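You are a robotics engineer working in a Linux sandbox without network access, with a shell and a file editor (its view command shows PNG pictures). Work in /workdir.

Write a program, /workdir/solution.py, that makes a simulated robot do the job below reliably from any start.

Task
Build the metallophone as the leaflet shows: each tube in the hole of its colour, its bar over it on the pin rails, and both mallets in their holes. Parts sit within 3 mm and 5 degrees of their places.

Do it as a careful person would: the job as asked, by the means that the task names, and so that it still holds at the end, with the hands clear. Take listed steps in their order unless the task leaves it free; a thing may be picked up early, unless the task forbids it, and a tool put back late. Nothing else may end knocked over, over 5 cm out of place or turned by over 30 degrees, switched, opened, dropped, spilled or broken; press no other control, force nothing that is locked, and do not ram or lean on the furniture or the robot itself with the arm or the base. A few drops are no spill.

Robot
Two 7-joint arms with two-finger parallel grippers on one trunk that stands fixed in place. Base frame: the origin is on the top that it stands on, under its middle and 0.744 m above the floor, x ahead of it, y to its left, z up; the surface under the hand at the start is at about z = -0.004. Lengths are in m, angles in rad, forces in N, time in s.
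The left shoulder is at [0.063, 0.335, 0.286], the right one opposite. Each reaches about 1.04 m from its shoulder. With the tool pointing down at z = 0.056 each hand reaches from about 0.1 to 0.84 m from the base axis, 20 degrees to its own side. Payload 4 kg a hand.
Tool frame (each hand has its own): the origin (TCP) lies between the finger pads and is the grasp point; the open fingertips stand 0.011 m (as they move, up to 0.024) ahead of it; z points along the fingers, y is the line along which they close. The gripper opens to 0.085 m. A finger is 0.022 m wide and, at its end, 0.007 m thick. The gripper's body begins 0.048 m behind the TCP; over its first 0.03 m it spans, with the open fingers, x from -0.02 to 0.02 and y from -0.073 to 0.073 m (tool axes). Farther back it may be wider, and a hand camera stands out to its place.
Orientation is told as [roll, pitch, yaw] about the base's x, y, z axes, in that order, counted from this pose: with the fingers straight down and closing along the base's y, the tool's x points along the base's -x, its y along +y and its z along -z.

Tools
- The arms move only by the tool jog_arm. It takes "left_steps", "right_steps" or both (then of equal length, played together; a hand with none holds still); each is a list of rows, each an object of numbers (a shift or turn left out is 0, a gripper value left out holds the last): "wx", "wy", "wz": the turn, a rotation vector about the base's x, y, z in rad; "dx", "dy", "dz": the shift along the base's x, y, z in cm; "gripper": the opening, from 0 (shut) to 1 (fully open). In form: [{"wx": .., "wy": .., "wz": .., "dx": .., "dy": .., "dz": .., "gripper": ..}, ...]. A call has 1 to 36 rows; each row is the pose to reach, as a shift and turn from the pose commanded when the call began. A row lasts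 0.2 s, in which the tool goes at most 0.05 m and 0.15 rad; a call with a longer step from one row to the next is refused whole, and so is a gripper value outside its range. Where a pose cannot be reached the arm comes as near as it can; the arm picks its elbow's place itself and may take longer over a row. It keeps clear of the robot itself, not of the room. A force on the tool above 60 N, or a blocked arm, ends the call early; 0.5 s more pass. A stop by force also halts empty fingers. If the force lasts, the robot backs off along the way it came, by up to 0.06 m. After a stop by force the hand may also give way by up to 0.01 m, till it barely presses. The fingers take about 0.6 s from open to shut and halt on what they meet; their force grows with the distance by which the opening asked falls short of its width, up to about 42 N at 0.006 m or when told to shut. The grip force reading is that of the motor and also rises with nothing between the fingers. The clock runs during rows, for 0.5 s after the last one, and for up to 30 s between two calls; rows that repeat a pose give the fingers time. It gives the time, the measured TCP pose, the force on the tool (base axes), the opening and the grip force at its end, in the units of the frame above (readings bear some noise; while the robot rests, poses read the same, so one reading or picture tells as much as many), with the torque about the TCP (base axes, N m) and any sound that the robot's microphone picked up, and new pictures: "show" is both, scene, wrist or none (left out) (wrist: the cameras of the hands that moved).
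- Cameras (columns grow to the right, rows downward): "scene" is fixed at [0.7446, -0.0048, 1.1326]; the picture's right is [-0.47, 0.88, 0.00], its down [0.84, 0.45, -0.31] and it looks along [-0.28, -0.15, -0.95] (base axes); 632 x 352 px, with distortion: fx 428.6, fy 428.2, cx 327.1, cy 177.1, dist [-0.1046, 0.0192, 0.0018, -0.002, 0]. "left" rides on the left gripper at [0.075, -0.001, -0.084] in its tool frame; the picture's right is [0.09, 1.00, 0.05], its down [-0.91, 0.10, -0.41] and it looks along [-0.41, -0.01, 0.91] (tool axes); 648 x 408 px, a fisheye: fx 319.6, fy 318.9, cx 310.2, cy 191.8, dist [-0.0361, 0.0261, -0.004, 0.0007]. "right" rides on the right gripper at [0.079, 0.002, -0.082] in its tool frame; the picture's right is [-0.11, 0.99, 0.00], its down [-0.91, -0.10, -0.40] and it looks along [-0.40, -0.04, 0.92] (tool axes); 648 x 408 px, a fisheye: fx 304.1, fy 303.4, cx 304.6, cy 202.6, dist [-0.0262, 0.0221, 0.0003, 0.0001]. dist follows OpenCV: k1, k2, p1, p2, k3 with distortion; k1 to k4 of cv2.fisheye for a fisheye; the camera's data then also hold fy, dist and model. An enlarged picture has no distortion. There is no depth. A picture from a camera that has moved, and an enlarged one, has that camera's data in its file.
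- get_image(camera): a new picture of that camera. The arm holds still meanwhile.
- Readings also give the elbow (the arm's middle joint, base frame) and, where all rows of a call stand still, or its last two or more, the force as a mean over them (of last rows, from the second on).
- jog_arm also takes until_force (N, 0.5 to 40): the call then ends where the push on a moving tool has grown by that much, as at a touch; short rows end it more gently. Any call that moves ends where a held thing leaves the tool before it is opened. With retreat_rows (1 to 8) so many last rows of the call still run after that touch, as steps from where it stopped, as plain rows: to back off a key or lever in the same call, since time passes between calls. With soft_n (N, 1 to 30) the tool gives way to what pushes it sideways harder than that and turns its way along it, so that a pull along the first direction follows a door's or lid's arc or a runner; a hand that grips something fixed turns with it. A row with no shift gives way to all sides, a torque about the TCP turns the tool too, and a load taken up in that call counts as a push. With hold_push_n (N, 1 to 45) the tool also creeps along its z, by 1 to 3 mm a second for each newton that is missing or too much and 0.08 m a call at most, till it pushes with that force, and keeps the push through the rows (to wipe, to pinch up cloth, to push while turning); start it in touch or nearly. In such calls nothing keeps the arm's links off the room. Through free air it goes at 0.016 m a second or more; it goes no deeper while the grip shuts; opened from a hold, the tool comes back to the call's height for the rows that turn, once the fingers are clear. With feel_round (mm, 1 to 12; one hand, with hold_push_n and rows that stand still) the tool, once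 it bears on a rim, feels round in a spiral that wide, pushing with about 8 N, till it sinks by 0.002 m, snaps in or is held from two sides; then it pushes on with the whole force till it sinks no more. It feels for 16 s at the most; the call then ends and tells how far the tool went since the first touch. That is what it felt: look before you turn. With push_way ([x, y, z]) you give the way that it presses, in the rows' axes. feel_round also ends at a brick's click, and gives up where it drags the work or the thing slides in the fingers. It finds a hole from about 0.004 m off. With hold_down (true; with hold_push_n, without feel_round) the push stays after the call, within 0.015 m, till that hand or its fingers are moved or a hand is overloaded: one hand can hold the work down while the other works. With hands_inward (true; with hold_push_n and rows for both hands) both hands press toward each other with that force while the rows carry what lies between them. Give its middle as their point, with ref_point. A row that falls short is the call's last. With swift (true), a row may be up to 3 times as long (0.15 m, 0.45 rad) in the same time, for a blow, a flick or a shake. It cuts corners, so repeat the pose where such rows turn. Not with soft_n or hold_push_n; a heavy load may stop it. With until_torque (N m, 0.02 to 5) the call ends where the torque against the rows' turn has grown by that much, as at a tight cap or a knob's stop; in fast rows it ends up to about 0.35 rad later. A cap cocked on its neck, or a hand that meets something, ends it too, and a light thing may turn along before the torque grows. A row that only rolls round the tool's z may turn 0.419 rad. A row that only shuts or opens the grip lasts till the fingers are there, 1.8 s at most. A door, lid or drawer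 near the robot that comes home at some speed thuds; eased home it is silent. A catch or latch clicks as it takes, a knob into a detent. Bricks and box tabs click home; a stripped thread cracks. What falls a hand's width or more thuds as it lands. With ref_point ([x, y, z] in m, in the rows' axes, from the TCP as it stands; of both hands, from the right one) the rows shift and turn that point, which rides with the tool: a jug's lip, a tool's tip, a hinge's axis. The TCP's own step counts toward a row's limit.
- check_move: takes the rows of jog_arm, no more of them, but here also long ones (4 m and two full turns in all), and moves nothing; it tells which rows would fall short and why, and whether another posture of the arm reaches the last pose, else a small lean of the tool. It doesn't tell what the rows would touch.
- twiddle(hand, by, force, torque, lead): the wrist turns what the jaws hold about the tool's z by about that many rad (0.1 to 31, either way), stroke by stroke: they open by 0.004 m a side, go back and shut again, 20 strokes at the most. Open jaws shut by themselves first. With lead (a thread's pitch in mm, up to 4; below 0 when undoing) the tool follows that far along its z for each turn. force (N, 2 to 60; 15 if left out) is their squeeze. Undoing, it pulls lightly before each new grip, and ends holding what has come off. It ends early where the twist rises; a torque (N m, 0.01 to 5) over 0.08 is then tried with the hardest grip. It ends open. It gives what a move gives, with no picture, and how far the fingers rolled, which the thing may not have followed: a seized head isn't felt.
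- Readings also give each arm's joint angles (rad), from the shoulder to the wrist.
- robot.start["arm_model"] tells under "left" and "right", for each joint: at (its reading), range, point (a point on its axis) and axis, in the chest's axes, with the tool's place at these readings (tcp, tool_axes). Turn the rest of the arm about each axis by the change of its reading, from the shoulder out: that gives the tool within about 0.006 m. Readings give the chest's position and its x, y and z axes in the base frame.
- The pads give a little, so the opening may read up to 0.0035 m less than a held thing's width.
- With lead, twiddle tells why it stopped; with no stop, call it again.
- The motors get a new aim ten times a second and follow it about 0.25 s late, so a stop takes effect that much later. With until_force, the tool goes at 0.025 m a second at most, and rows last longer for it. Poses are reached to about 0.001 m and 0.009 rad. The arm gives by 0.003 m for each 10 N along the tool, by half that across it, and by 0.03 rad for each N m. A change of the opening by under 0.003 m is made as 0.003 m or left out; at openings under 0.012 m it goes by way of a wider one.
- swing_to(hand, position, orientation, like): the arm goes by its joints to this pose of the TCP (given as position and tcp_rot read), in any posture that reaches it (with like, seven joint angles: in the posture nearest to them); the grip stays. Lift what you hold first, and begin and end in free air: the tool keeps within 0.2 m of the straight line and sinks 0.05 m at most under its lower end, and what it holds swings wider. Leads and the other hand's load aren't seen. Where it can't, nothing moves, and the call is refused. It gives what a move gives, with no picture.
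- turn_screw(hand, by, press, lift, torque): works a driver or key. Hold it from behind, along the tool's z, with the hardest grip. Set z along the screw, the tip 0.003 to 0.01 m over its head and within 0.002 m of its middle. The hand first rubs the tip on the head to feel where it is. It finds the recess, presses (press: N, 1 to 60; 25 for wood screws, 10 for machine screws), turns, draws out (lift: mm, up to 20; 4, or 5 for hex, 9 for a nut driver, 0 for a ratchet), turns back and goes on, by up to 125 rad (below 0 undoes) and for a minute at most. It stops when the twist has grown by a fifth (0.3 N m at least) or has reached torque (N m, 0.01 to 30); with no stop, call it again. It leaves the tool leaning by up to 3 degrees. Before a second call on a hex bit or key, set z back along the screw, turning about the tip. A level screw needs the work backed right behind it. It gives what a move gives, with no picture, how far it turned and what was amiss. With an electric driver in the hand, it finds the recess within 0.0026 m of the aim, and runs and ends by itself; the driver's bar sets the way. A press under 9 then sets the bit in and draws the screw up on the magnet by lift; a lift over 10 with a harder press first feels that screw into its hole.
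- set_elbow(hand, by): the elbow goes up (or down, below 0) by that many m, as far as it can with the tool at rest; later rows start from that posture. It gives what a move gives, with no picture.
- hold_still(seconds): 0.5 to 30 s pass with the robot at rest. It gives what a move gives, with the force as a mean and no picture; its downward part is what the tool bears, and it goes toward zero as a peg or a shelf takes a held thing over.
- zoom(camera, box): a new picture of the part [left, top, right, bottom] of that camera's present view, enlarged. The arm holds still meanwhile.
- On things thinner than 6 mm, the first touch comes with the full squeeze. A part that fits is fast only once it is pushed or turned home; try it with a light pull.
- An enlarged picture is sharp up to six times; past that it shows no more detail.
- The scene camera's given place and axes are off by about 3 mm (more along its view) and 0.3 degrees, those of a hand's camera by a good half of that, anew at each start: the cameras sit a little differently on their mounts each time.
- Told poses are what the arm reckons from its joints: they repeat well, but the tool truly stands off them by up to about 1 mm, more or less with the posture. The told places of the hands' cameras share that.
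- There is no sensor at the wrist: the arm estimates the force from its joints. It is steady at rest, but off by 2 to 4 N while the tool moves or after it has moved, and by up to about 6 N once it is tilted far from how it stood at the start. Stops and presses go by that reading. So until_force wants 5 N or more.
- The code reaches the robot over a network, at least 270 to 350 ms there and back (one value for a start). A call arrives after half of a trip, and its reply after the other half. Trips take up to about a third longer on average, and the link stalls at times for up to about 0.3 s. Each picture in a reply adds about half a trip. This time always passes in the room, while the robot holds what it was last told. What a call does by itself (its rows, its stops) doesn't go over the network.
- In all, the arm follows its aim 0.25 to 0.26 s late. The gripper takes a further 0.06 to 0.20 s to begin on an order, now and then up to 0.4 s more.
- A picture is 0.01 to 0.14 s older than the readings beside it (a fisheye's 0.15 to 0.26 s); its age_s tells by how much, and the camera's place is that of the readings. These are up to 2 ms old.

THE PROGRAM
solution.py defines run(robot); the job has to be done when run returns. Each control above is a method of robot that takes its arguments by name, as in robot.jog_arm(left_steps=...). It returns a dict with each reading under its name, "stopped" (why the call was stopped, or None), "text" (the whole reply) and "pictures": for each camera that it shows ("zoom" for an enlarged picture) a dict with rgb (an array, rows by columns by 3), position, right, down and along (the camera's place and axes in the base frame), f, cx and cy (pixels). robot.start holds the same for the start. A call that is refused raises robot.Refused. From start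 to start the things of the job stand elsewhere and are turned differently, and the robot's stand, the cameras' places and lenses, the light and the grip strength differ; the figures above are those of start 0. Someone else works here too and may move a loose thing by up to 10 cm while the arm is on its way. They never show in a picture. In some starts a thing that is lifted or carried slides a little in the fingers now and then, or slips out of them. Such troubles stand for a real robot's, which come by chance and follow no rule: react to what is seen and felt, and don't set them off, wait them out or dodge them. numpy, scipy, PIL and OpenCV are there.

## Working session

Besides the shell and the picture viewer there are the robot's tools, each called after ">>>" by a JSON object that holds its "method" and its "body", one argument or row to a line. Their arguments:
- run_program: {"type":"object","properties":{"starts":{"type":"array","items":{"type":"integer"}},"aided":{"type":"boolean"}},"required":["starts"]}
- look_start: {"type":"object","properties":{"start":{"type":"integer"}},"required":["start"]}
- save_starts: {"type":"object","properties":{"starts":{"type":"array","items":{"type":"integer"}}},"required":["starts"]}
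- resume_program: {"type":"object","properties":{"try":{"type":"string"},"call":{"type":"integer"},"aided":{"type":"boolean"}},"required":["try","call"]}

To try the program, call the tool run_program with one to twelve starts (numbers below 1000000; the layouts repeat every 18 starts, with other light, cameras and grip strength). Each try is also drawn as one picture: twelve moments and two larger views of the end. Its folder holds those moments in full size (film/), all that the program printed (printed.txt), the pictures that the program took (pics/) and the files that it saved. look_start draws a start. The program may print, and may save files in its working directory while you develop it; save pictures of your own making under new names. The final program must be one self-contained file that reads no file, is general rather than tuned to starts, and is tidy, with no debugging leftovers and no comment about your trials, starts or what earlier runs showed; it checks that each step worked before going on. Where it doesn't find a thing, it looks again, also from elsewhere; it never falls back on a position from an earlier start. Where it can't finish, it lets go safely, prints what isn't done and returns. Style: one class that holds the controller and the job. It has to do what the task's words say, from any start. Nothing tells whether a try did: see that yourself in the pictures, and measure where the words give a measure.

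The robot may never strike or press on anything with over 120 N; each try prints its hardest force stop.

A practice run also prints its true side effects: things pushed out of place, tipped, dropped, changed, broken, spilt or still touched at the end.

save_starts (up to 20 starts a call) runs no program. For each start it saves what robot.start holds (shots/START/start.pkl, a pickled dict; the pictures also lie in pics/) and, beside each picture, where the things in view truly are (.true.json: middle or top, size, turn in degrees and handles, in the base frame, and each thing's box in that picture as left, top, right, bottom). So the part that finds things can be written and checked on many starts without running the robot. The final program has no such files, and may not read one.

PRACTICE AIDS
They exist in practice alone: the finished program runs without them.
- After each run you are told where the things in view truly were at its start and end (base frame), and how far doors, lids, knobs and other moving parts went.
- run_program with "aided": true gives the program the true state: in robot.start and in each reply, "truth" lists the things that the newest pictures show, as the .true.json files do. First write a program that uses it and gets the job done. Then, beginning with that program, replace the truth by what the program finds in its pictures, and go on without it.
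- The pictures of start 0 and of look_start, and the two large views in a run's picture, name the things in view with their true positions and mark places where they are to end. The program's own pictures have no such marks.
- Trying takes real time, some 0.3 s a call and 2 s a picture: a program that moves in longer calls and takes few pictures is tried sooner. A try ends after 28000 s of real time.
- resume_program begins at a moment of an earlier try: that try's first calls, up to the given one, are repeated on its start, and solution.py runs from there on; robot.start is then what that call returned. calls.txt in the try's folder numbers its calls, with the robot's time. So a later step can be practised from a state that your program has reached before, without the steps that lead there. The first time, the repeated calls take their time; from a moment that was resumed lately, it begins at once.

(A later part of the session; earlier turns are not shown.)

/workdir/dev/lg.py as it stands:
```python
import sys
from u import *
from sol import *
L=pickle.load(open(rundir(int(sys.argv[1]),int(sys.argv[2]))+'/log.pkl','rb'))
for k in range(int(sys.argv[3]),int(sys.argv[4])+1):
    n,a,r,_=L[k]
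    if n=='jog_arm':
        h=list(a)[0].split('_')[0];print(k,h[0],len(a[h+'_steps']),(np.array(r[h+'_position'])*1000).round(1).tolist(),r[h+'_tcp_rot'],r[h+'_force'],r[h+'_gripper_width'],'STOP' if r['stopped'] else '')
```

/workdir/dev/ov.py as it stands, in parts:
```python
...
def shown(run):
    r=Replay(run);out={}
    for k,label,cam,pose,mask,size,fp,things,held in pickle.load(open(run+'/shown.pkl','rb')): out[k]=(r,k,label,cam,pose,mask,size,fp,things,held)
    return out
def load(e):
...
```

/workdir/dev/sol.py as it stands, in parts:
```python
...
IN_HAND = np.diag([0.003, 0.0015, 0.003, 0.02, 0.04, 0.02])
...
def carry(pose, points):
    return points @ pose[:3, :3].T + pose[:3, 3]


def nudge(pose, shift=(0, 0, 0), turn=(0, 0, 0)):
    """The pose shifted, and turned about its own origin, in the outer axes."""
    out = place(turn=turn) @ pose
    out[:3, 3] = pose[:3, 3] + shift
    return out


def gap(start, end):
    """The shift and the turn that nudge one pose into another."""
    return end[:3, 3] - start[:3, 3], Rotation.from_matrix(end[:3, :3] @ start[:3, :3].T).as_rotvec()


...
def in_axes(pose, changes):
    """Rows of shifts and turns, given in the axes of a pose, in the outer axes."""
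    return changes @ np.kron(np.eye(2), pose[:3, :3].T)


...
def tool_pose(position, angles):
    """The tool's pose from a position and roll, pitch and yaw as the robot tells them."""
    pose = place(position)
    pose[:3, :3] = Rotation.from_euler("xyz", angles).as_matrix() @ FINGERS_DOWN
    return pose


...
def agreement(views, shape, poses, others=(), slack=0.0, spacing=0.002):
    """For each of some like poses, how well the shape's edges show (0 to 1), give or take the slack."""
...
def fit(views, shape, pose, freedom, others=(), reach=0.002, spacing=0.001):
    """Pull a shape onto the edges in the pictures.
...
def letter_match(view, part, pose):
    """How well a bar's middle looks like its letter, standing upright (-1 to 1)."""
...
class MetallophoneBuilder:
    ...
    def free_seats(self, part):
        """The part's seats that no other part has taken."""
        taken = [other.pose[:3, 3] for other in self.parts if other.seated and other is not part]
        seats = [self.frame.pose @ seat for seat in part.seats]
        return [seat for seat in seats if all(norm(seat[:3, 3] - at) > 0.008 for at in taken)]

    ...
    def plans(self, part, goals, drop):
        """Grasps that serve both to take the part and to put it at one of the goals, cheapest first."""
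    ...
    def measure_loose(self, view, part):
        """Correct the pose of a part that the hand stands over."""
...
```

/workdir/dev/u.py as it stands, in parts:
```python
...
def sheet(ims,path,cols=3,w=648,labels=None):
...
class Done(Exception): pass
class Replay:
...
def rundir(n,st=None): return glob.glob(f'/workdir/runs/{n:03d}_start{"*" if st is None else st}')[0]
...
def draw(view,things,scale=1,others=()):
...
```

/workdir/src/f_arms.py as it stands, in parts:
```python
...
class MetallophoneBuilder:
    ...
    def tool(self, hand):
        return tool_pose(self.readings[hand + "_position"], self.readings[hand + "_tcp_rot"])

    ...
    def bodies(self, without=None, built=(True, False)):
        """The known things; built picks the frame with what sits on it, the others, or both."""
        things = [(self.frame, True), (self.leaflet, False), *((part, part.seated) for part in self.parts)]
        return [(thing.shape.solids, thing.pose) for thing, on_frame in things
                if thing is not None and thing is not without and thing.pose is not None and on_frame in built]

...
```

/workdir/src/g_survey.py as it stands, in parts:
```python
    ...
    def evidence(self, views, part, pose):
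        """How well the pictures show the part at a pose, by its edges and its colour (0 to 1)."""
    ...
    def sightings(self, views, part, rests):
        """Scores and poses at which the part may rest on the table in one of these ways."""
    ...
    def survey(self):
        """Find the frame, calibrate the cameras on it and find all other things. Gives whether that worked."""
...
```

View /workdir/runs/017_start29/film.png

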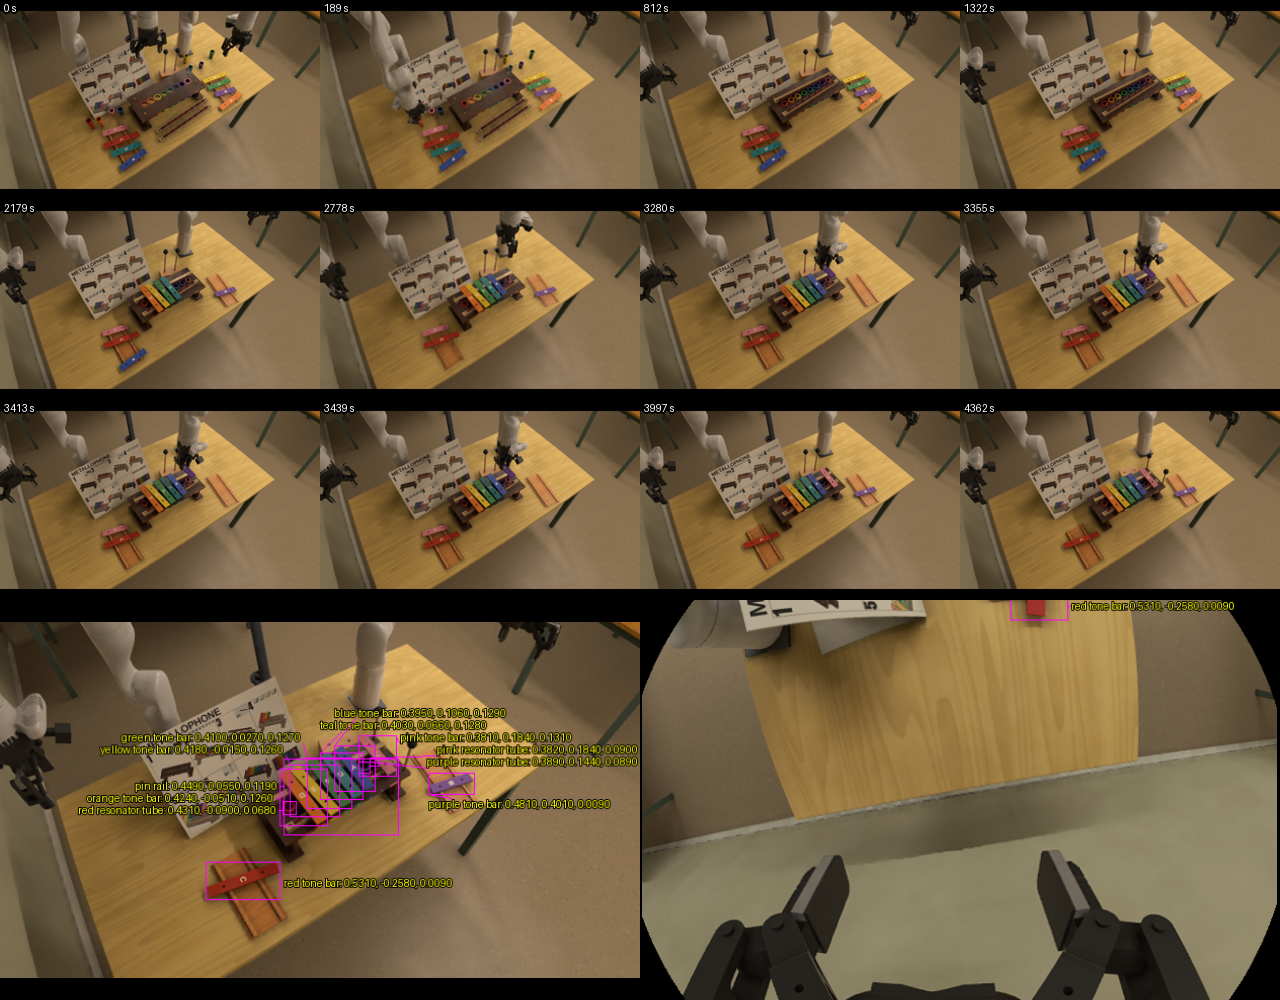

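```bash
cd /workdir/dev && python3 ov.py 17 29 | tr ')' '\n' | grep -E '\(3[1-6][0-9],' | tr -d '\n'; echo; python3 lg.py 17 29 318 348; python3 ov.py 17 29 319,327,333,342,345,350 2 640
```

```text
, (310, 'h', (313, 'h', (317, 's', (322, 'p', (328, 'h', (332, 'h', (335, 'h', (338, 'h', (342, 's', (352, 'i'
319 r 25 [391.9, -533.7, 400.5] [-0.005, 0.0, 0.343] [2.4, -0.6, -0.9] 0.0232 
321 l 25 [524.6, 101.7, 63.4] [-0.361, 0.0, -1.338] [-0.5, -0.6, 0.9] 0.0301 
323 l 2 [526.6, 103.3, 22.8] [-0.361, 0.0, -1.34] [-0.6, -1.2, 2.3] 0.0301 
324 l 1 [529.6, 103.5, 27.3] [-0.354, -0.002, -1.344] [0.8, 1.1, 7.4] 0.0177 
325 l 3 [526.1, 102.8, 43.8] [-0.359, 0.0, -1.349] [0.4, -0.3, -1.5] 0.0177 
327 l 12 [373.7, 39.3, 164.6] [-0.36, -0.005, -1.438] [-1.2, -0.4, -0.4] 0.0177 
329 l 2 [374.1, 39.1, 185.0] [-0.36, -0.007, -1.438] [-0.5, 0.0, -1.5] 0.0177 
331 l 6 [367.4, 45.1, 186.2] [-0.073, -0.044, -1.44] [1.3, -0.5, 0.7] 0.0177 
333 l 5 [366.2, 43.6, 173.0] [-0.073, -0.023, -1.44] [0.5, 0.4, 1.6] 0.0177 
334 l 2 [366.7, 44.5, 173.9] [-0.072, -0.024, -1.44] [0.4, -0.4, 1.1] 0.0177 
336 l 2 [366.2, 44.9, 166.4] [-0.073, -0.023, -1.44] [1.0, -0.2, 1.6] 0.0177 
337 l 2 [366.2, 45.0, 162.3] [-0.073, -0.023, -1.44] [1.1, 0.4, 1.5] 0.0177 
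339 l 2 [366.4, 44.8, 155.3] [-0.073, -0.023, -1.44] [0.2, 0.7, 1.6] 0.0177 
340 l 1 [366.3, 44.8, 155.4] [-0.072, -0.025, -1.431] [0.5, 0.1, 2.6] 0.0236 
341 l 4 [366.3, 44.7, 185.4] [-0.072, -0.025, -1.431] [0.3, -0.2, 0.1] 0.0236 
344 l 11 [362.0, 77.1, 359.6] [-0.003, -0.002, -1.906] [0.1, -0.4, 0.8] 0.0849 
347 l 19 [399.8, 22.8, 359.6] [0.004, -0.002, 2.37] [-0.2, 0.3, 1.8] 0.0849 
```

View /workdir/v/s.png

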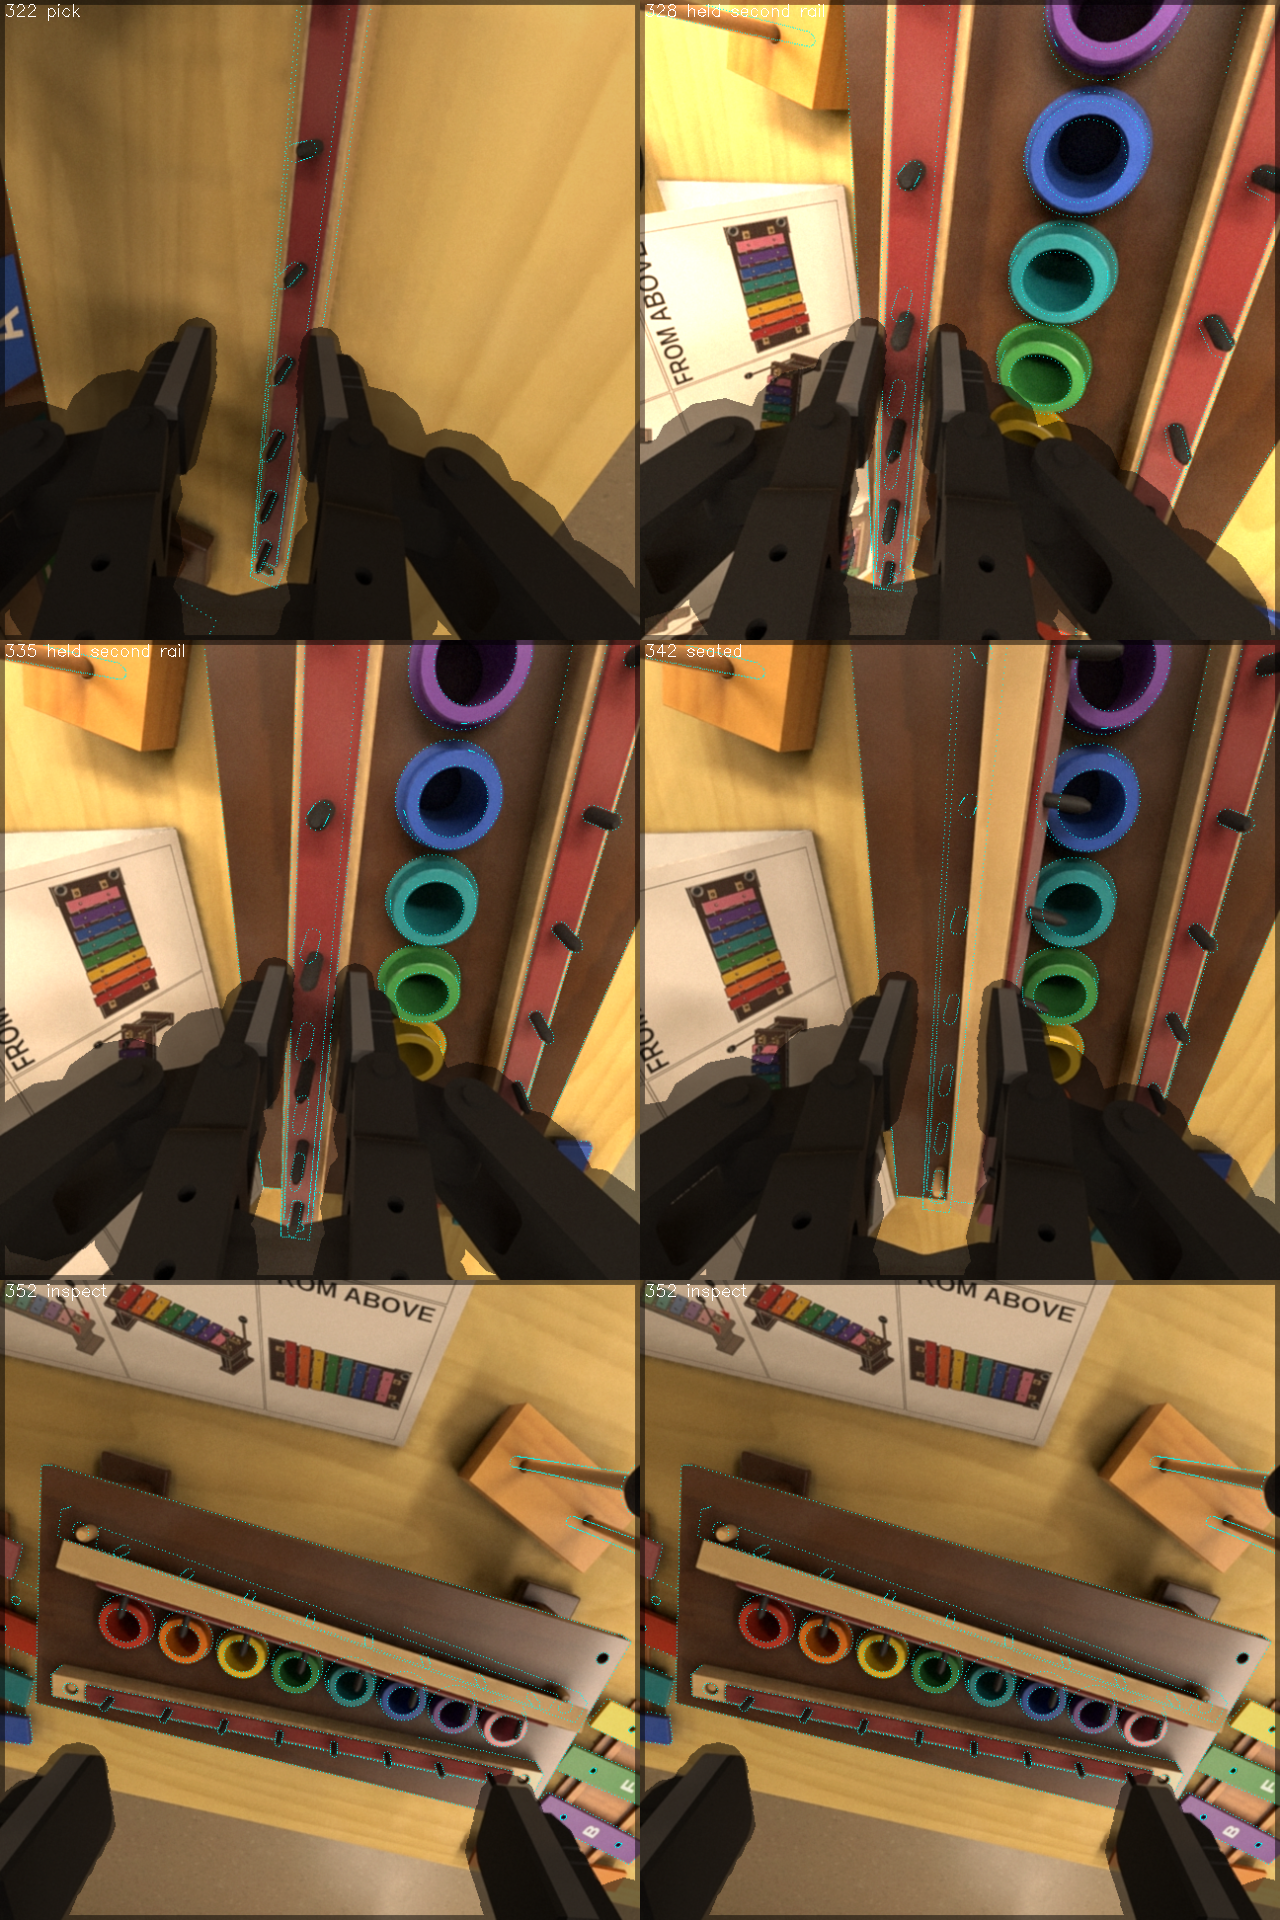

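```bash
cd /workdir && sed -n '/^first mallet/,$p' runs/017_start30/printed.txt | cut -c1-140 | grep -v -E '   miss|frame |mishap' | head -60; cat dev/t25.py
```

```text
first mallet right 778.4 486
   pick 0.68 [0.5, -0.1, 0.0] [7, 6, 1]
   closed -1.62 [-0.1, -0.1, -0.2] [-4, -4, -1]
   lean 95 80 94 1.52 0.74 [ 0.  -0.5  0. ]
   held 0.79 [0.1, 0.5, 0.1] [2, 28, 1]
   lean 122 101 102 1.09 0.65 [-0.6 -0.9  0.1]
   held 0.76 [-1.1, 0.1, 1.1] [-1, 5, 1]
   lean 108 96 85 1.16 0.69 [-0.6 -1.1  0.1]
   held 0.77 [-0.1, 0.0, 0.2] [-1, -11, 1]
   lean 111 93 93 0.92 0.66 [-0.9 -1.2  0. ]
   held 0.76 [1.9, -0.2, -2.0] [-1, -11, 3]
   sink 7.0 lag -0.2 force 0.2
   sink 11.0 lag 0.7 force 0.5
   lean 54 79 57 0.59 0.54 [-0.8 -1.3 -0. ]
   held 0.78 [-0.5, -0.1, 0.5] [-7, -7, 3]
   entered [[-1.0, 1.7, -6.1]]
   sink 23.9 lag -0.3 force -0.3
   sink 36.8 lag -0.1 force 0.2
   sink 49.6 lag -0.2 force 0.7
   sink 62.5 lag -0.4 force 0.3
   sink 75.4 lag 0.1 force 1.6
   sink 88.3 lag 3.0 force 8.2
   judge first mallet off 1.5 0.80 z 1.3 tilt 0.013
second mallet right 837.5 532
   pick 0.65 [-0.6, -0.2, -0.1] [15, 0, 2]
   closed -1.02 [0.2, -0.3, -0.6] [4, 1, -2]
   lean 66 202 51 1.31 0.58 [-0.3 -0.9  0.5]
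   held 0.66 [-1.0, 0.5, 1.0] [1, 18, -1]
   lean 148 265 147 1.15 0.63 [0.1 0.1 0.6]
   held 0.72 [0.6, -0.1, -0.8] [-4, 9, -2]
   lean 168 292 169 0.8 0.63 [0.3 0.1 0.7]
   held 0.74 [0.5, -0.0, -0.5] [-3, 10, -1]
   lean 181 300 322 0.72 0.57 [0.4 0.3 0.7]
   held 0.74 [-0.4, 0.1, 0.5] [0, 159, -2]
second mallet: it has turned in the fingers
   lean 331 123 128 0.88 0.88 [0.3 0.3 0.7]
   held 0.72 [0.7, -0.2, -0.6] [-2, -164, 1]
second mallet: it has turned in the fingers
   lean 188 313 326 0.75 0.56 [0.5 0.3 0.6]
   held 0.75 [0.1, 0.1, -0.2] [-1, 168, -1]
second mallet: it has turned in the fingers
   lean 108 123 108 1.0 0.87 [0.4 0.3 0.7]
   held 0.70 [-1.2, 0.0, 1.3] [10, -180, 0]
second mallet: it has turned in the fingers
   lean 93 300 156 0.28 0.55 [0.7 0.4 0.6]
   held 0.74 [0.6, 0.0, -0.6] [-9, 5, -1]
   lean 164 297 158 0.85 0.6 [0.4 0.3 0.7]
   held 0.74 [0.2, -0.0, -0.2] [5, 8, -2]
   lean 180 310 332 0.78 0.59 [0.2 0.2 0.6]
   held 0.73 [0.4, 0.0, -0.4] [-3, 166, -1]
second mallet: it has turned in the fingers
   lean 342 131 116 0.98 0.86 [0.3 0.4 0.7]
   held 0.71 [-0.7, -0.0, 0.7] [6, -183, 0]
second mallet: it has turned in the fingers
   lean 183 161 181 0.9 0.49 [0.6 0.5 0.7]
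   held 0.73 [2.2, -0.1, -2.4] [-2, 18, 0]
   lean 188 134 184 0.66 0.49 [0.7 0.4 0.6]
   held 0.74 [-0.6, -0.0, 0.7] [-6, 2, 0]
   sink 7.0 lag 5.4 force 10.4
   lean 169 289 164 0.86 0.56 [0.3 0.4 0.7]
from ov import *
ims=[];labs=[]
run,st=int(sys.argv[1]),int(sys.argv[2])
S=shown(rundir(run,st))
for name,n in (('first',int(sys.argv[3])),('second',int(sys.argv[4]))):
    for k in [k for k,e in S.items() if e[2] in('held','side') and e[-1]==name+' mallet'][:2*n]:
        e=S[k];b,v,l=load(e);p=b.P[e[-1]]
        pts=carry(p.pose,p.skin) if e[2]=='side' else carry(p.pose,p.shape.tips)+circle(.035)
        ims.append(crop(v,[(p.shape,p.pose)],pts,260));labs.append(f'{st} {k}')
sheet(ims,'../v/s.png',6,260,labs)
```

```bash
cd /workdir/dev && python3 t25.py 17 30 1 8
```

```text
(no output)
```

View /workdir/v/s.png

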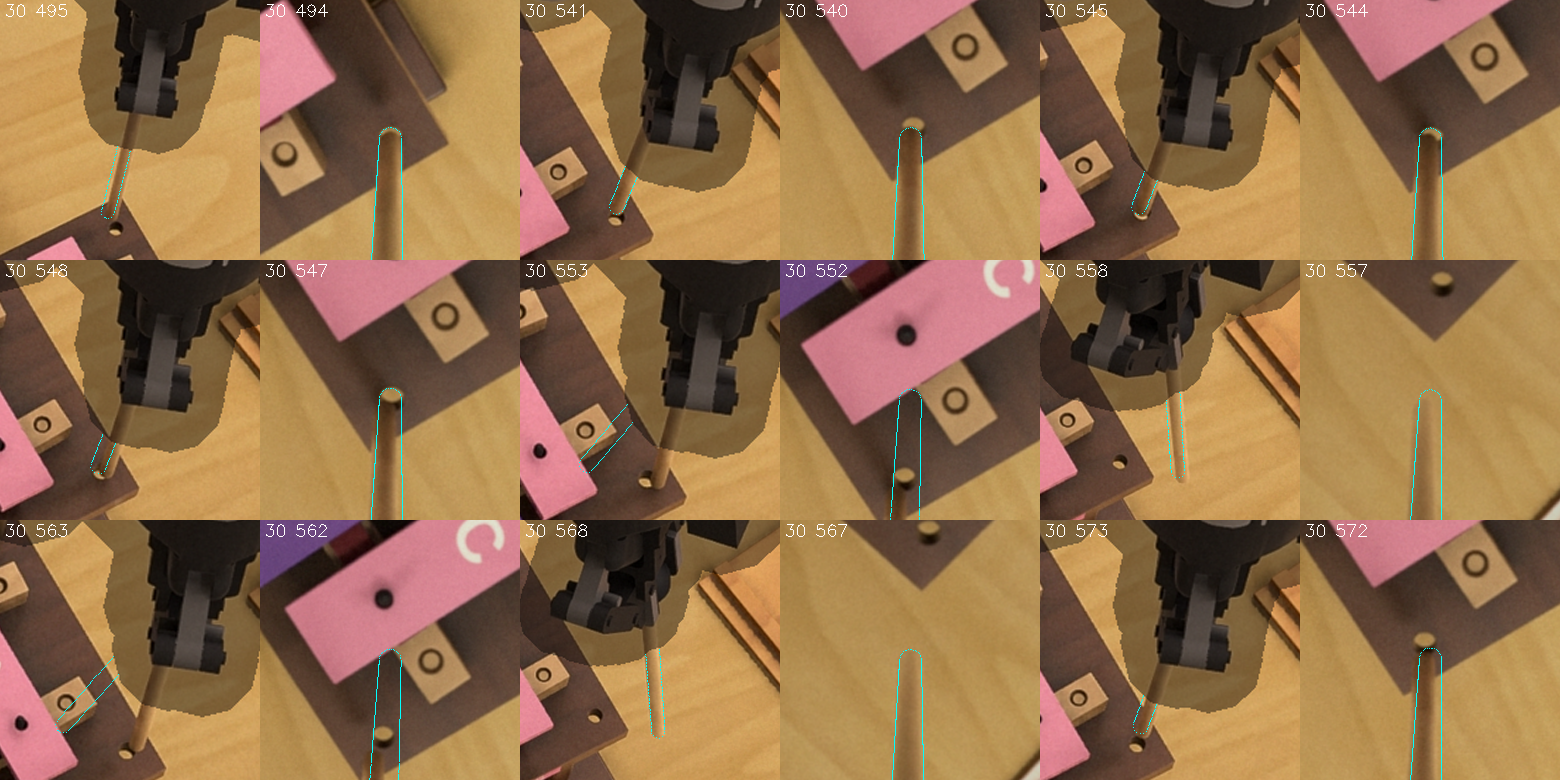

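```bash
cd /workdir/dev && cat > t30.py <<'EOF'
import re
from u import *
from sol import *
from collections import defaultdict
sc=defaultdict(list)
for d in sorted(glob.glob('/workdir/runs/01[67]_*')):
    L=pickle.load(open(d+'/log.pkl','rb'));lines=open(d+'/printed.txt').read().split('\n')
    for i,l in enumerate(lines):
        m=re.match(r'(\w+ (\w+)) (left|right) [\d.]+ (\d+)',l)
        if not m: continue
        k=int(m.group(4));h=m.group(3)
        while k<len(L) and not(L[k][0]=='jog_arm' and L[k][1].get(h+'_steps',[{}])[0].get('gripper')==0): k+=1
        if k>=len(L): continue
        T=tool_pose(L[k-1][2][h+'_position'],L[k-1][2][h+'_tcp_rot'])
        roll=np.arcsin(T[2,1]);pitch=np.arcsin(T[2,0])
        nx=[x for x in lines[i+1:i+6] if 'held' in x or 'closed' in x]
        if len(nx)>1 and 'held' in nx[1] and 'closed' in nx[0]:
            sc[m.group(2)].append(float(nx[1].split()[1]))
            if abs(roll)>0.05 or float(nx[1].split()[1])<0.5: print(d[-7:],m.group(1),h[0],'roll %.2f pitch %.2f'%(roll,pitch),nx[0].split(']')[0].strip(),nx[1].strip())
for k,v in sc.items(): print(k,len(v),np.percentile(v,[0,5,25,50,75,100]))
EOF
python3 t30.py; cat t11.py | head -40; grep -h -c 'mallet: it did not go in' ../runs/01[67]_*/printed.txt | tr '\n' ' '
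```

```text
_start2 second rail l roll -0.27 pitch 0.00 closed 0.72 [1.1, 0.8, 2.1 held 0.60 [-1.0, 0.3, 0.4] [251, -24, 2]
from u import *
from sol import *
import time,sys
from multiprocessing import Pool
def one(i):
    b=pickle.load(open(f'world{i}.pkl','rb'));out=[];t=time.time()
    for p in b.parts:
        if p.kind=='bar':
            if p.pose[:3,0]@true_pose(truth(i)[p.name.replace(' bar',' tone bar')],1)[:3,0]<0: p.pose=p.pose@place(turn=UP*np.pi)
        c,g=next(b.plans(p,b.free_seats(p),min(p.shape.entry-0.004,0.012)),(None,None))
        if g is None: out.append(p.name+' NONE');p.pose=b.free_seats(p)[0]
        else:
            G=inv(p.pose)@g.tool;roll=np.arcsin(G[2,1]);pit=np.arcsin(G[2,0]);p.pose=g.release.tool@inv(G)
            if c>0.7: out.append(f'{p.name} {c:.2f} {g.hand[0]} p{pit:.1f} r{roll:.2f} o{carry(G,UP*.02)[0]*1000:.0f} d{g.release.drop*1000:.0f}'+(' FLIP' if p.kind=='bar' and p.pose[:3,0]@b.frame.pose[:3,1]<0 else ''))
        p.seated=True
    print(i,round(time.time()-t),'; '.join(out))
Pool(2).map(one,SURVEYS)
0 0 1 1 0 1 0 0 1 0 0 2 0 0 Traceback (most recent call last):
  File "/workdir/dev/t30.py", line 18, in <module>
    sc[m.group(2)].append(float(nx[1].split()[1]))
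                          ~~~~~^^^^^^^^^^^^^^^^^^
ValueError: could not convert string to float: 'stopped'
```

```bash
cd /workdir/dev && sed -i "s/if 'held' in x or 'closed' in x/if x.startswith(('   held','   closed'))/" t30.py && python3 t30.py; python3 t11.py 2>&1 | cut -c1-420
```

```text
_start2 second rail l roll -0.27 pitch 0.00 closed 0.72 [1.1, 0.8, 2.1 held 0.60 [-1.0, 0.3, 0.4] [251, -24, 2]
_start3 first rail l roll -0.27 pitch 0.00 closed 1.49 [0.9, -0.1, 1.7 held 0.66 [-0.4, 1.1, -1.4] [178, 14, -1]
_start4 first rail r roll -0.18 pitch 0.01 closed 0.33 [0.4, 0.1, 0.9 held 0.63 [0.8, -0.4, -1.6] [182, 10, 0]
_start6 first rail r roll 0.18 pitch -0.00 closed 0.46 [-0.1, 0.1, 0.0 held 0.75 [-0.2, -0.4, -1.0] [-185, 1, 0]
_start6 green bar r roll -0.08 pitch 0.20 closed 0.33 [-0.4, 0.1, 0.8 held 0.90 [0.1, 0.2, -0.6] [-2, 4, 3]
_start7 second rail r roll 0.36 pitch 0.00 closed 1.07 [1.5, 1.2, 3.4 held 0.75 [-0.2, -1.3, -1.6] [-204, 10, -5]
_start7 blue bar r roll 0.09 pitch 0.20 closed 0.59 [-0.5, -0.3, -0.2 held 0.95 [-0.5, 0.7, 0.5] [3, 0, -4]
_start8 purple bar r roll -0.09 pitch 0.20 closed 0.43 [0.6, 0.4, 0.4 held 0.92 [0.4, -1.5, -0.1] [-5, -5, 4]
start28 second rail r roll -0.18 pitch -0.00 closed 0.21 [0.1, -0.0, 1.5 held 0.56 [0.1, -0.4, -1.6] [181, 4, -1]
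start28 blue bar r roll -0.09 pitch 0.20 closed 0.66 [0.0, -0.2, -0.4 held 0.94 [0.3, -0.2, 0.2] [-3, 2, 1]
start28 pink bar r roll 0.27 pitch -0.20 closed 0.66 [0.1, 0.5, 0.9 held 0.90 [-0.2, 0.4, 0.2] [-3, 0, -4]
start29 second rail l roll -0.36 pitch -0.00 closed 0.94 [2.7, 0.5, 4.2 held 0.29 [-3.3, 0.2, 18.9] [284, 36, -3]
start29 green bar l roll -0.09 pitch -0.00 closed 0.32 [-0.0, 0.1, 0.1 held 0.89 [-0.1, 0.5, 0.0] [-7, 2, 0]
start30 second rail r roll -0.36 pitch 0.00 closed 1.46 [0.5, 0.5, 2.4 held 0.79 [-0.5, 1.2, -1.3] [184, -4, -3]
start31 first rail r roll -0.00 pitch -0.00 closed 0.37 [0.4, 0.3, 0.4 held 0.44 [-6.9, -0.7, 7.0] [-12, -80, 4]
start31 second rail r roll 0.36 pitch 0.00 closed 1.27 [1.0, 0.7, 1.7 held 0.56 [-0.1, -1.2, 1.6] [-287, -11, -4]
start31 yellow bar r roll -0.09 pitch 0.20 closed 0.45 [0.2, 0.0, -0.0 held 0.93 [0.2, -1.0, 0.3] [-3, 4, 2]
start32 teal bar r roll 0.18 pitch 0.00 closed 0.25 [-0.3, 0.3, -0.0 held 0.92 [-0.0, -0.3, 0.0] [2, 1, 1]
start33 second rail r roll -0.18 pitch -0.20 closed 0.51 [-0.2, -0.1, 0.3 held 0.67 [-0.2, -0.1, -1.2] [171, 1, -33]
start34 second rail r roll 0.27 pitch -0.00 closed 1.00 [1.2, 1.1, 2.4 held 0.71 [-0.2, -1.0, -1.4] [-256, -12, 0]
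start35 second rail r roll -0.27 pitch 0.00 closed 0.42 [0.5, 0.2, 2.3 held 0.62 [-0.2, 0.3, -1.5] [267, -1, -3]
start35 orange bar r roll -0.09 pitch 0.00 closed 0.35 [0.2, 0.1, 0.2 held 0.94 [-0.2, -0.1, -0.9] [1, 0, -2]
start35 blue bar r roll 0.18 pitch -0.59 closed 0.35 [0.1, 0.4, -0.2 held 0.86 [-0.3, 0.3, -0.1] [1, -1, 0]
tube 112 [0.72   0.7655 0.8    0.82   0.84   0.9   ]
rail 28 [0.29   0.482  0.6275 0.685  0.7675 0.84  ]
bar 121 [0.63 0.86 0.91 0.93 0.94 0.97]
mallet 28 [0.66  0.67  0.755 0.805 0.83  0.96 ]
3 33 first rail 1.59 l p0.0 r0.27 o-0 d0; orange bar 0.71 l p0.0 r-0.00 o0 d7; yellow bar 0.89 l p0.0 r-0.00 o0 d7
4 22 second rail 1.13 r p-0.0 r-0.18 o-0 d0
9 24 green tube 1.32 l p-0.4 r0.00 o3 d4; first rail 1.85 r p0.2 r-0.27 o4 d0; teal bar 0.72 r p0.0 r-0.00 o0 d7
11 29 green tube 0.96 r p0.4 r-0.00 o4 d3; second rail 2.06 l p-0.0 r-0.36 o0 d0; yellow bar 1.27 r p0.2 r0.18 o-5 d3; green bar 0.78 l p0.0 r0.00 o-0 d7
0 23 first rail 1.50 r p-0.0 r-0.27 o0 d0; yellow bar 0.86 r p-0.0 r0.00 o-0 d5; green bar 0.82 r p0.2 r-0.00 o-5 d8; purple bar 1.18 r p0.2 r-0.09 o-5 d10
2 28 purple tube 0.71 l p-0.2 r0.00 o-2 d4; second rail 1.79 l p-0.0 r0.27 o-0 d0; green bar 0.82 l p-0.0 r0.00 o-0 d7
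7 20 first rail 1.99 r p-0.0 r-0.36 o-0 d0; yellow bar 1.50 r p0.2 r-0.00 o5 d8; green bar 0.98 r p0.2 r0.00 o-4 d6; blue bar 1.80 r p0.2 r0.09 o5 d9; purple bar 0.77 r p0.2 r-0.00 o-5 d8
8 25 yellow bar 0.75 r p0.2 r-0.00 o-5 d8; purple bar 1.20 r p0.2 r-0.09 o-4 d8; pink bar 0.87 r p-0.0 r-0.00 o-0 d7
13 23 second rail 1.98 r p0.0 r-0.36 o0 d0; yellow bar 1.13 r p0.2 r-0.09 o-5 d10
17 23 first rail 1.67 r p-0.0 r0.27 o-0 d0; orange bar 0.89 r p-0.0 r-0.09 o-0 d9; teal bar 1.22 r p-0.2 r0.09 o4 d4; blue bar 1.81 r p-0.4 r0.27 o6 d0
```

```bash
cd /workdir/dev && grep -n "def crop" -A14 u.py; cat > t31.py <<'EOF'
from ov import *
import time
def expected_of(run,S,k):
    "the grip as assumed at the pick"
    r=S[k][0];name=S[k][-1];kp=max(j for j in S if j<k and S[j][2]=='pick')
    b,v,l=load(S[kp]);p=b.P[name];b.note=lambda*a:0;b.show=lambda*a:0;b.measure_loose(v,p)
    j=kp
    h=v.camera
    while not(r.log[j][0]=='jog_arm' and r.log[j][1].get(h+'_steps',[{}])[0].get('gripper')==0): j+=1
    return inv(p.pose)@tool_pose(r.log[j][2][h+'_position'],r.log[j][2][h+'_tcp_rot'])
if __name__=='__main__':
  ims=[];labs=[]
  for st,name in((29,'second rail'),(31,'first rail')):
    run=rundir(17,st);S=shown(run);k=min(j for j in S if S[j][-1]==name and S[j][2]=='held')
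    grip=expected_of(run,S,k);b,v,l=load(S[k]);p=b.P[name];tool=v.told@inv(b.cameras[v.camera].mount);ex=tool@inv(grip)
    others=b.bodies(p,built=[True])
    sq=np.cross(ex[:3,1],tool[:3,1])*np.sign(ex[:3,1]@tool[:3,1])
    res=[];rng=np.random.default_rng(0)
    for n in range(150):
        c=in_axes(tool,rng.normal(size=6)*[.003,.001,.005,0,.05,0]*rng.random()*2)
        g=nudge(nudge(ex,turn=sq*rng.choice([.5,.75,1])),c[:3],c[3:])
        q=fit([v],p.shape,g,in_axes(tool,IN_HAND),others,.002);q=fit([v],p.shape,q,in_axes(tool,IN_HAND),others,.002)
        res.append((agreement([v],p.shape,[q],others)[0],q))
    res.sort(key=lambda x:-x[0])
    for s,q in res[:40:5]: print(st,round(s,2),[(c@tool[:3,:3]*1000).round(1) for c in gap(ex,q)])
    for q in (ex,p.pose,res[0][1]): ims.append(draw(v,[(p.shape,q)],others=others));labs.append(str(st))
  sheet(ims,'../v/s.png',3,520,labs)
EOF
time python3 t31.py
```

```text
105:def crop(view,things,pts,size=300,others=()):
106-    import sol
107-    px=sol.project(view,pts)
108-    if px.min()<-900: return None
109-    lo,hi=px.min(0),px.max(0);c=(lo+hi)/2;r=max((hi-lo).max()/2*1.15,8)
110-    if not(0<c[0]<view.rgb.shape[1] and 0<c[1]<view.rgb.shape[0]): return None
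111-    k=size/(2*r);M=np.array([[k,0,size/2-k*c[0]],[0,k,size/2-k*c[1]]])
112-    im=cv2.warpAffine(np.clip(view.rgb*1.4*(0.6+0.4*view.mask[...,None]),0,255).astype(np.uint8),M,(size,size),flags=cv2.INTER_CUBIC)
113-    for shape,pose in things:
114-        d=np.linalg.norm(pose[:3,3]-view.pose[:3,3])/view.focal[0]/k
115-        p,_=sol.outline(view,shape,pose,others,d*4)
116-        for q in sol.project(view,sol.carry(pose,p))*k+M[:,2]:
117-            x,y=int(round(q[0])),int(round(q[1]))
118-            if 0<=x<size and 0<=y<size: im[y,x]=(0,255,255)
119-    return im
29 0.68 [array([-0.8,  2.4, -2.9]), array([244.6, -10.5,   1.9])]
29 0.67 [array([-0.6,  2.4, -2.6]), array([245.8,  -0.4,   0.3])]
29 0.57 [array([-2. ,  2.1, -8.9]), array([ 244. , -140.2,   25.9])]
29 0.56 [array([ 0.2,  1.5, -1. ]), array([339.6,  14.3,  -1. ])]
29 0.55 [array([ 1.8,  1.5, -1.1]), array([337.5,  17.9,  -1.5])]
29 0.54 [array([-0.1,  1.4, -4.6]), array([336. , -42.7,  11.5])]
29 0.51 [array([  1.5,   1.8, -12.5]), array([256.4,  14.2,  -0.7])]
29 0.47 [array([ -0.2,   1.6, -12.1]), array([272.9,  44.9,  -3. ])]
31 0.62 [array([ 0.1, -1.3, -1.1]), array([ 2.2,  4.6, -2.3])]
31 0.62 [array([-0. , -1.3, -0.8]), array([-5.1,  1.5, -2.1])]
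31 0.62 [array([ 0.1, -1.3, -1.2]), array([ 0.1,  4.5, -2.3])]
31 0.62 [array([-0.1, -1.2, -0.7]), array([-9. , -1.4, -1.9])]
31 0.62 [array([-0.1, -1.2, -0.6]), array([-8.9, -3.4, -1.8])]
31 0.61 [array([-0.1, -1.2, -0.5]), array([-14.3,  -3.9,  -1.7])]
31 0.61 [array([-0.2, -1.2, -0.4]), array([-10.8,  -6.9,  -1.8])]
31 0.61 [array([-0.2, -1.2,  0. ]), array([-13.5, -13.5,  -2. ])]
real	0m33.582s
user	0m33.558s
sys	0m0.208s
```

```bash
cd /workdir/dev && cat > t32.py <<'EOF'
import re,sys
from u import *
for d in sorted(glob.glob('/workdir/runs/%s_*'%sys.argv[1])):
    name=None;n=0
    for l in open(d+'/printed.txt'):
        m=re.match(r'(\w+ (\w+)) (left|right) [\d.]+ (\d+)',l)
        if m: name=m.group(1);n=0
        m=re.match(r'   held ([\d.-]+) (\[.*?\]) (\[.*?\])',l)
        if m:
            s,t=eval(m.group(2)),eval(m.group(3));n+=1
            if 'rail' in name: t[0]=0
            if 'mallet' in name: t[1]=0
            if (np.linalg.norm(s)>3 or np.linalg.norm(t)>45) and not d.endswith('29'): print(d[-11:],name,n,l.strip())
EOF
python3 t32.py '01[4-7]'
```

```text
/015_start5 blue tube 6 held 0.82 [0.1, 0.0, -0.1] [9, 46, 0]
/015_start9 teal tube 6 held 0.74 [1.8, 0.0, -8.4] [10, -71, 0]
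/016_start2 yellow bar 1 held 0.89 [-0.4, 0.2, 3.9] [-5, 3, -1]
017_start28 green tube 1 held 0.80 [-0.3, -0.3, 6.5] [1, 4, -5]
017_start30 second mallet 12 held 0.73 [2.2, -0.1, -2.4] [-2, 18, 0]
017_start31 first rail 1 held 0.44 [-6.9, -0.7, 7.0] [-12, -80, 4]
017_start31 first rail 2 held 0.53 [6.6, -0.4, -7.0] [-11, 56, -7]
```

```bash
cd /workdir/dev && cat > t33.py <<'EOF'
# collect first held views with the grip assumed at the pick
from t31 import *
out=[]
for run in sorted(glob.glob('/workdir/runs/01[67]_*')):
    S=shown(run);seen=set();ks=sorted(S)
    for k0,k in zip(ks,ks[1:]):
        name=S[k][-1]
        if S[k][2]=='held' and S[k0][2]=='pick' and name.split()[1]!='mallet' and (name.split()[1]=='rail' or (k%5==0)):
            try: grip=expected_of(run,S,k)
            except Exception as e: print(run,k,e);continue
            out.append((run,k,name,grip))
pickle.dump(out,open('helds.pkl','wb'));print(len(out))
EOF
python3 t33.py
cat > t34.py <<'EOF'
from ov import *
import time
from multiprocessing import Pool
rng0=np.random.default_rng(0)
SC=rng0.normal(size=(2000,6))*rng0.uniform(0.3,2.2,(2000,1))
def explore(views,shape,pose,freedom,others,n):
    poses=[nudge(pose,*c.reshape(2,3)) for c in SC@freedom]
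    poses[len(poses)//2]=pose
    s=agreement(views,shape,poses,others,0.0008,0.008)
    return [fit(views,shape,poses[i],freedom,others,0.0015,0.003) for i in np.argsort(-s)[:n]]
def measure(v,p,tool,ex,others):
    sq=np.cross(ex[:3,1],tool[:3,1])*np.sign(ex[:3,1]@tool[:3,1])*(p.kind=='rail')
    ex=nudge(ex,turn=0.75*sq)
    free=in_axes(tool,IN_HAND+np.diag([0,0,0.001,0.2*norm(sq),0,0]))
    def rate(q):
        sh,tu=gap(ex,q);return agreement([v],p.shape,[q],others,0.0002,0.005)[0]-4*norm(sh)-0.25*norm(tu)
    pose=fit([v],p.shape,ex,free,others,0.002,.003)
    for sc in (1,0.5,0.5):
        if rate(pose)<0.8: pose=max([pose,*explore([v],p.shape,pose,free*sc,others,8)],key=rate)
    pose=fit([v],p.shape,pose,free,others,0.001)
    return rate(pose),pose
def one(a):
    run,k,name,grip=a;b,v,l=load(shown(run)[k]);p=b.P[name];tool=v.told@inv(b.cameras[v.camera].mount);ex=tool@inv(grip);others=b.bodies(p,built=[True])
    t=time.time();s0,ref=measure(v,p,tool,ex,others);t=time.time()-t
    err=lambda q,r:norm(carry(q,p.shape.tips)-carry(r,p.shape.tips),axis=1).max()*1000
    rng=np.random.default_rng(k);o=[]
    for n in range(4):
        c=in_axes(tool,rng.uniform(-1,1,6)*[.004,.001,.010,0,.08,0])
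        s,q=measure(v,p,tool,nudge(ex,c[:3],c[3:]),others);o.append((round(s,2),round(err(q,ref),1)))
    return name.split()[1],run[-7:],k,s0,err(p.pose,ref),o,t
if __name__=='__main__':
    R=Pool(2).map(one,pickle.load(open('helds.pkl','rb')))
    for r in R:
        if r[4]>2.5 or max(e for _,e in r[5])>2.5: print(r[:3],'%.2f %.1f'%r[3:5],[(float(a),float(b)) for a,b in r[5]])
    for kind in('tube','rail','bar'):
        Q=[r for r in R if r[0]==kind];print(kind,len(Q),np.percentile([r[3] for r in Q],[0,10,50]),np.percentile([e for r in Q for _,e in r[5]],[50,90,100]),np.mean([r[6] for r in Q]))
EOF
time python3 t34.py
```

```text
71
('rail', '_start2', 269) 0.66 2.0 [(0.64, 0.1), (0.63, 0.2), (0.66, 4.0), (0.64, 0.1)]
('rail', '_start2', 300) 0.69 6.9 [(0.68, 0.3), (0.68, 0.3), (0.68, 0.3), (0.65, 0.3)]
('rail', '_start3', 273) 0.71 2.8 [(0.68, 0.1), (0.67, 0.1), (0.69, 0.0), (0.69, 0.0)]
('rail', '_start7', 284) 0.75 4.4 [(0.77, 2.8), (0.73, 3.1), (0.77, 1.4), (0.75, 3.1)]
('rail', 'start29', 328) 0.67 29.5 [(0.63, 0.0), (0.67, 0.1), (0.64, 0.0), (0.64, 0.0)]
('rail', 'start30', 267) 0.79 1.3 [(0.78, 3.3), (0.79, 3.4), (0.78, 3.3), (0.79, 3.4)]
('rail', 'start31', 262) 0.57 20.7 [(0.53, 0.3), (0.57, 0.3), (0.54, 1.7), (0.53, 0.1)]
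('rail', 'start31', 296) 0.66 4.7 [(0.65, 0.0), (0.64, 0.0), (0.65, 0.0), (0.65, 0.0)]
('rail', 'start34', 315) 0.82 1.0 [(0.81, 3.5), (0.81, 3.1), (0.77, 3.1), (0.78, 3.4)]
tube 22 [0.8103 0.8166 0.8421] [0.  0.  0.1] 0.07152856479991566
rail 28 [0.5745 0.6152 0.6945] [0.25 2.76 4.  ] 1.0448805945260184
bar 21 [0.7339 0.8993 0.9328] [0. 0. 1.] 0.1149363744826544
real	1m48.687s
user	3m22.089s
sys	0m2.155s
```

```bash
cd /workdir/dev && grep -E 'leaflet|found (red|orange|purple|pink) bar' ../runs/017_start29/printed.txt | head -12; cat > w.py <<'EOF'
# world(run, start): the builder after the recorded survey
from ov import *
import os,io,contextlib
def world(n,st,fresh=False):
    f=f'/tmp/w_{n}_{st}.pkl'
    if os.path.exists(f) and not fresh: return pickle.load(open(f,'rb'))
    r=Replay(rundir(n,st));b=MetallophoneBuilder(r);b.note=b.show=None
    with contextlib.redirect_stdout(io.StringIO()): b.survey()
    b.robot=None;pickle.dump(b,open(f,'wb'));return b
EOF
cat > t35.py <<'EOF'
from w import *
b=world(17,29);S=shown(rundir(17,29));e=S[352]
for p in b.parts: p.pose,p.seated=e[8][p.name]
P={p.name:p for p in b.parts};P['second rail'].pose=None
for n in ('red bar','orange bar'):
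    p=P[n];print(p.pose[:3,3],p.pose[:3,0]);c,g=next(b.plans(p,b.free_seats(p),p.shape.drop),(None,None));print(c,g and g.hand)
print(len(b.furniture),[f[1][:3,3] for f in b.furniture])
EOF
python3 t35.py
```

```text
leaflet 0.7343376479843798 0.0 [-0.1875  0.1373 -0.1075] [0.     0.0002 0.0831]
   found red bar (np.float64(0.72), array([-0.3216, -0.0674, -0.0919]), np.float64(1.0))
   found orange bar (np.float64(0.54), array([-0.3076, -0.0379, -0.0915]), np.float64(1.0))
   found purple bar (np.float64(0.69), array([ 0.3341, -0.1378, -0.092 ]), np.float64(1.0))
   found pink bar (np.float64(0.82), array([-0.3248, -0.0014, -0.0918]), np.float64(1.0))
   found red bar (np.float64(0.51), array([-0.3216, -0.0723, -0.1035]), np.float64(1.0))
   found red bar None
   found red bar None
   found red bar None
   found red bar None
   found orange bar (np.float64(0.53), array([ 0.316 , -0.2031, -0.0911]), np.float64(1.0))
   found red bar None
[ 0.5299 -0.2578  0.0091] [0. 1. 0.]
None None
[ 0.4983 -0.2493  0.0095] [ 0.0256  0.9997 -0.    ]
None None
3 [array([0., 0., 0.]), array([0., 0., 0.]), array([ 0.2288,  0.1496, -0.0069])]
```

```bash
cd /workdir/dev && cat > w.py <<'EOF'
# world(run, start): the builder after the recorded survey, with its wide views
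from ov import *
import os,io,contextlib
def world(n,st,fresh=False):
    f=f'/tmp/w_{n}_{st}.pkl'
    if os.path.exists(f) and not fresh: return pickle.load(open(f,'rb'))
    r=Replay(rundir(n,st));b=MetallophoneBuilder(r);b.note=b.show=None
    def stop(views,*a,**k): b.views=views;raise Done()
    b.find_parts=stop
    with contextlib.redirect_stdout(io.StringIO()):
        try: b.survey()
        except Done: pass
    del b.find_parts
    for v in b.views: v.fields={}
    b.robot=None;pickle.dump(b,open(f,'wb'));return b
def picks(n,st):
    "where each part was first picked"
    S=shown(rundir(n,st));ks=sorted(S);out={}
    for k0,k in zip(ks,ks[1:]):
        if S[k0][2]=='pick' and S[k][-1]: out.setdefault(S[k][-1],S[k0][8][S[k][-1]][0])
    return out
ALL=[(16,s) for s in(2,3,4,6,7,8)]+[(17,s) for s in range(28,36)]
EOF
rm -f /tmp/w_*.pkl; cat > t36.py <<'EOF'
from w import *
from multiprocessing import Pool
def one(a):
    b=world(*a);T=picks(*a);out=[]
    for p in b.parts:
        for s,q in b.sightings(b.views,p,[p.laid_out]+p.rests[p.kind in('tube','rail'):]):
            own=[t for n,t in T.items() if n==p.name or (p.kind in('rail','mallet') and n.endswith(p.kind))]
            if not own: continue
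            d=min(norm(t[:3,3]-q[:3,3]) for t in own)
            onother=any(norm(t[:2,3]-q[:2,3])<0.012 for t in T.values())
            out.append((a,p.name,s,q,d,onother))
    return out
R=sum(Pool(2).map(one,ALL),[]);pickle.dump(R,open('cands.pkl','wb'))
EOF
time python3 t36.py; cat > t37.py <<'EOF'
from w import *
R=pickle.load(open('cands.pkl','rb'));F=[]
for a in ALL:
    b=world(*a);P={p.name:p for p in b.parts}
    for r in R:
        if r[0]==a and r[2]>0.2:
            p=P[r[1]];q=r[3];b.evidence(b.views,p,q)
            e2=agreement(b.views,p.shape,[q],b.bodies(p),0.0004,0.008)[0]
            lm=sorted(letter_match(v,p,q) for v in b.views)[-3:] if p.letter else [0]
            F.append((*r,*b.dbg,e2,np.mean(lm)))
pickle.dump(F,open('cands2.pkl','wb'))
for kind in('tube','rail','bar','mallet'):
    tr=[f for f in F if f[1].endswith(kind) and f[4]<0.004 and abs(f[3][2,2])>.9];fa=[f for f in F if f[1].endswith(kind) and f[4]>0.015 and not f[5]]
    print(kind,len(tr),len(fa))
    for lab,Q in(('T',sorted(tr,key=lambda f:f[2])[:5]),('F',sorted(fa,key=lambda f:-f[2])[:6])):
        for f in Q: print('  ',lab,f[0][1],f[1],'s %.2f up %.0f z %.0f e %.2f c %.2f e8 %.2f l %.2f'%(f[2],f[3][2,2],f[3][2,3]*1000,*f[6:]))
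    if kind=='bar': print(np.percentile([f[9] for f in tr],[0,5,50]),np.percentile([f[9] for f in fa],[50,95,100]))
EOF
python3 t37.py
```

```text
Still running in the background as job /tmp/bash_jobs.1000/056d088646f0 (pid 6272).
```

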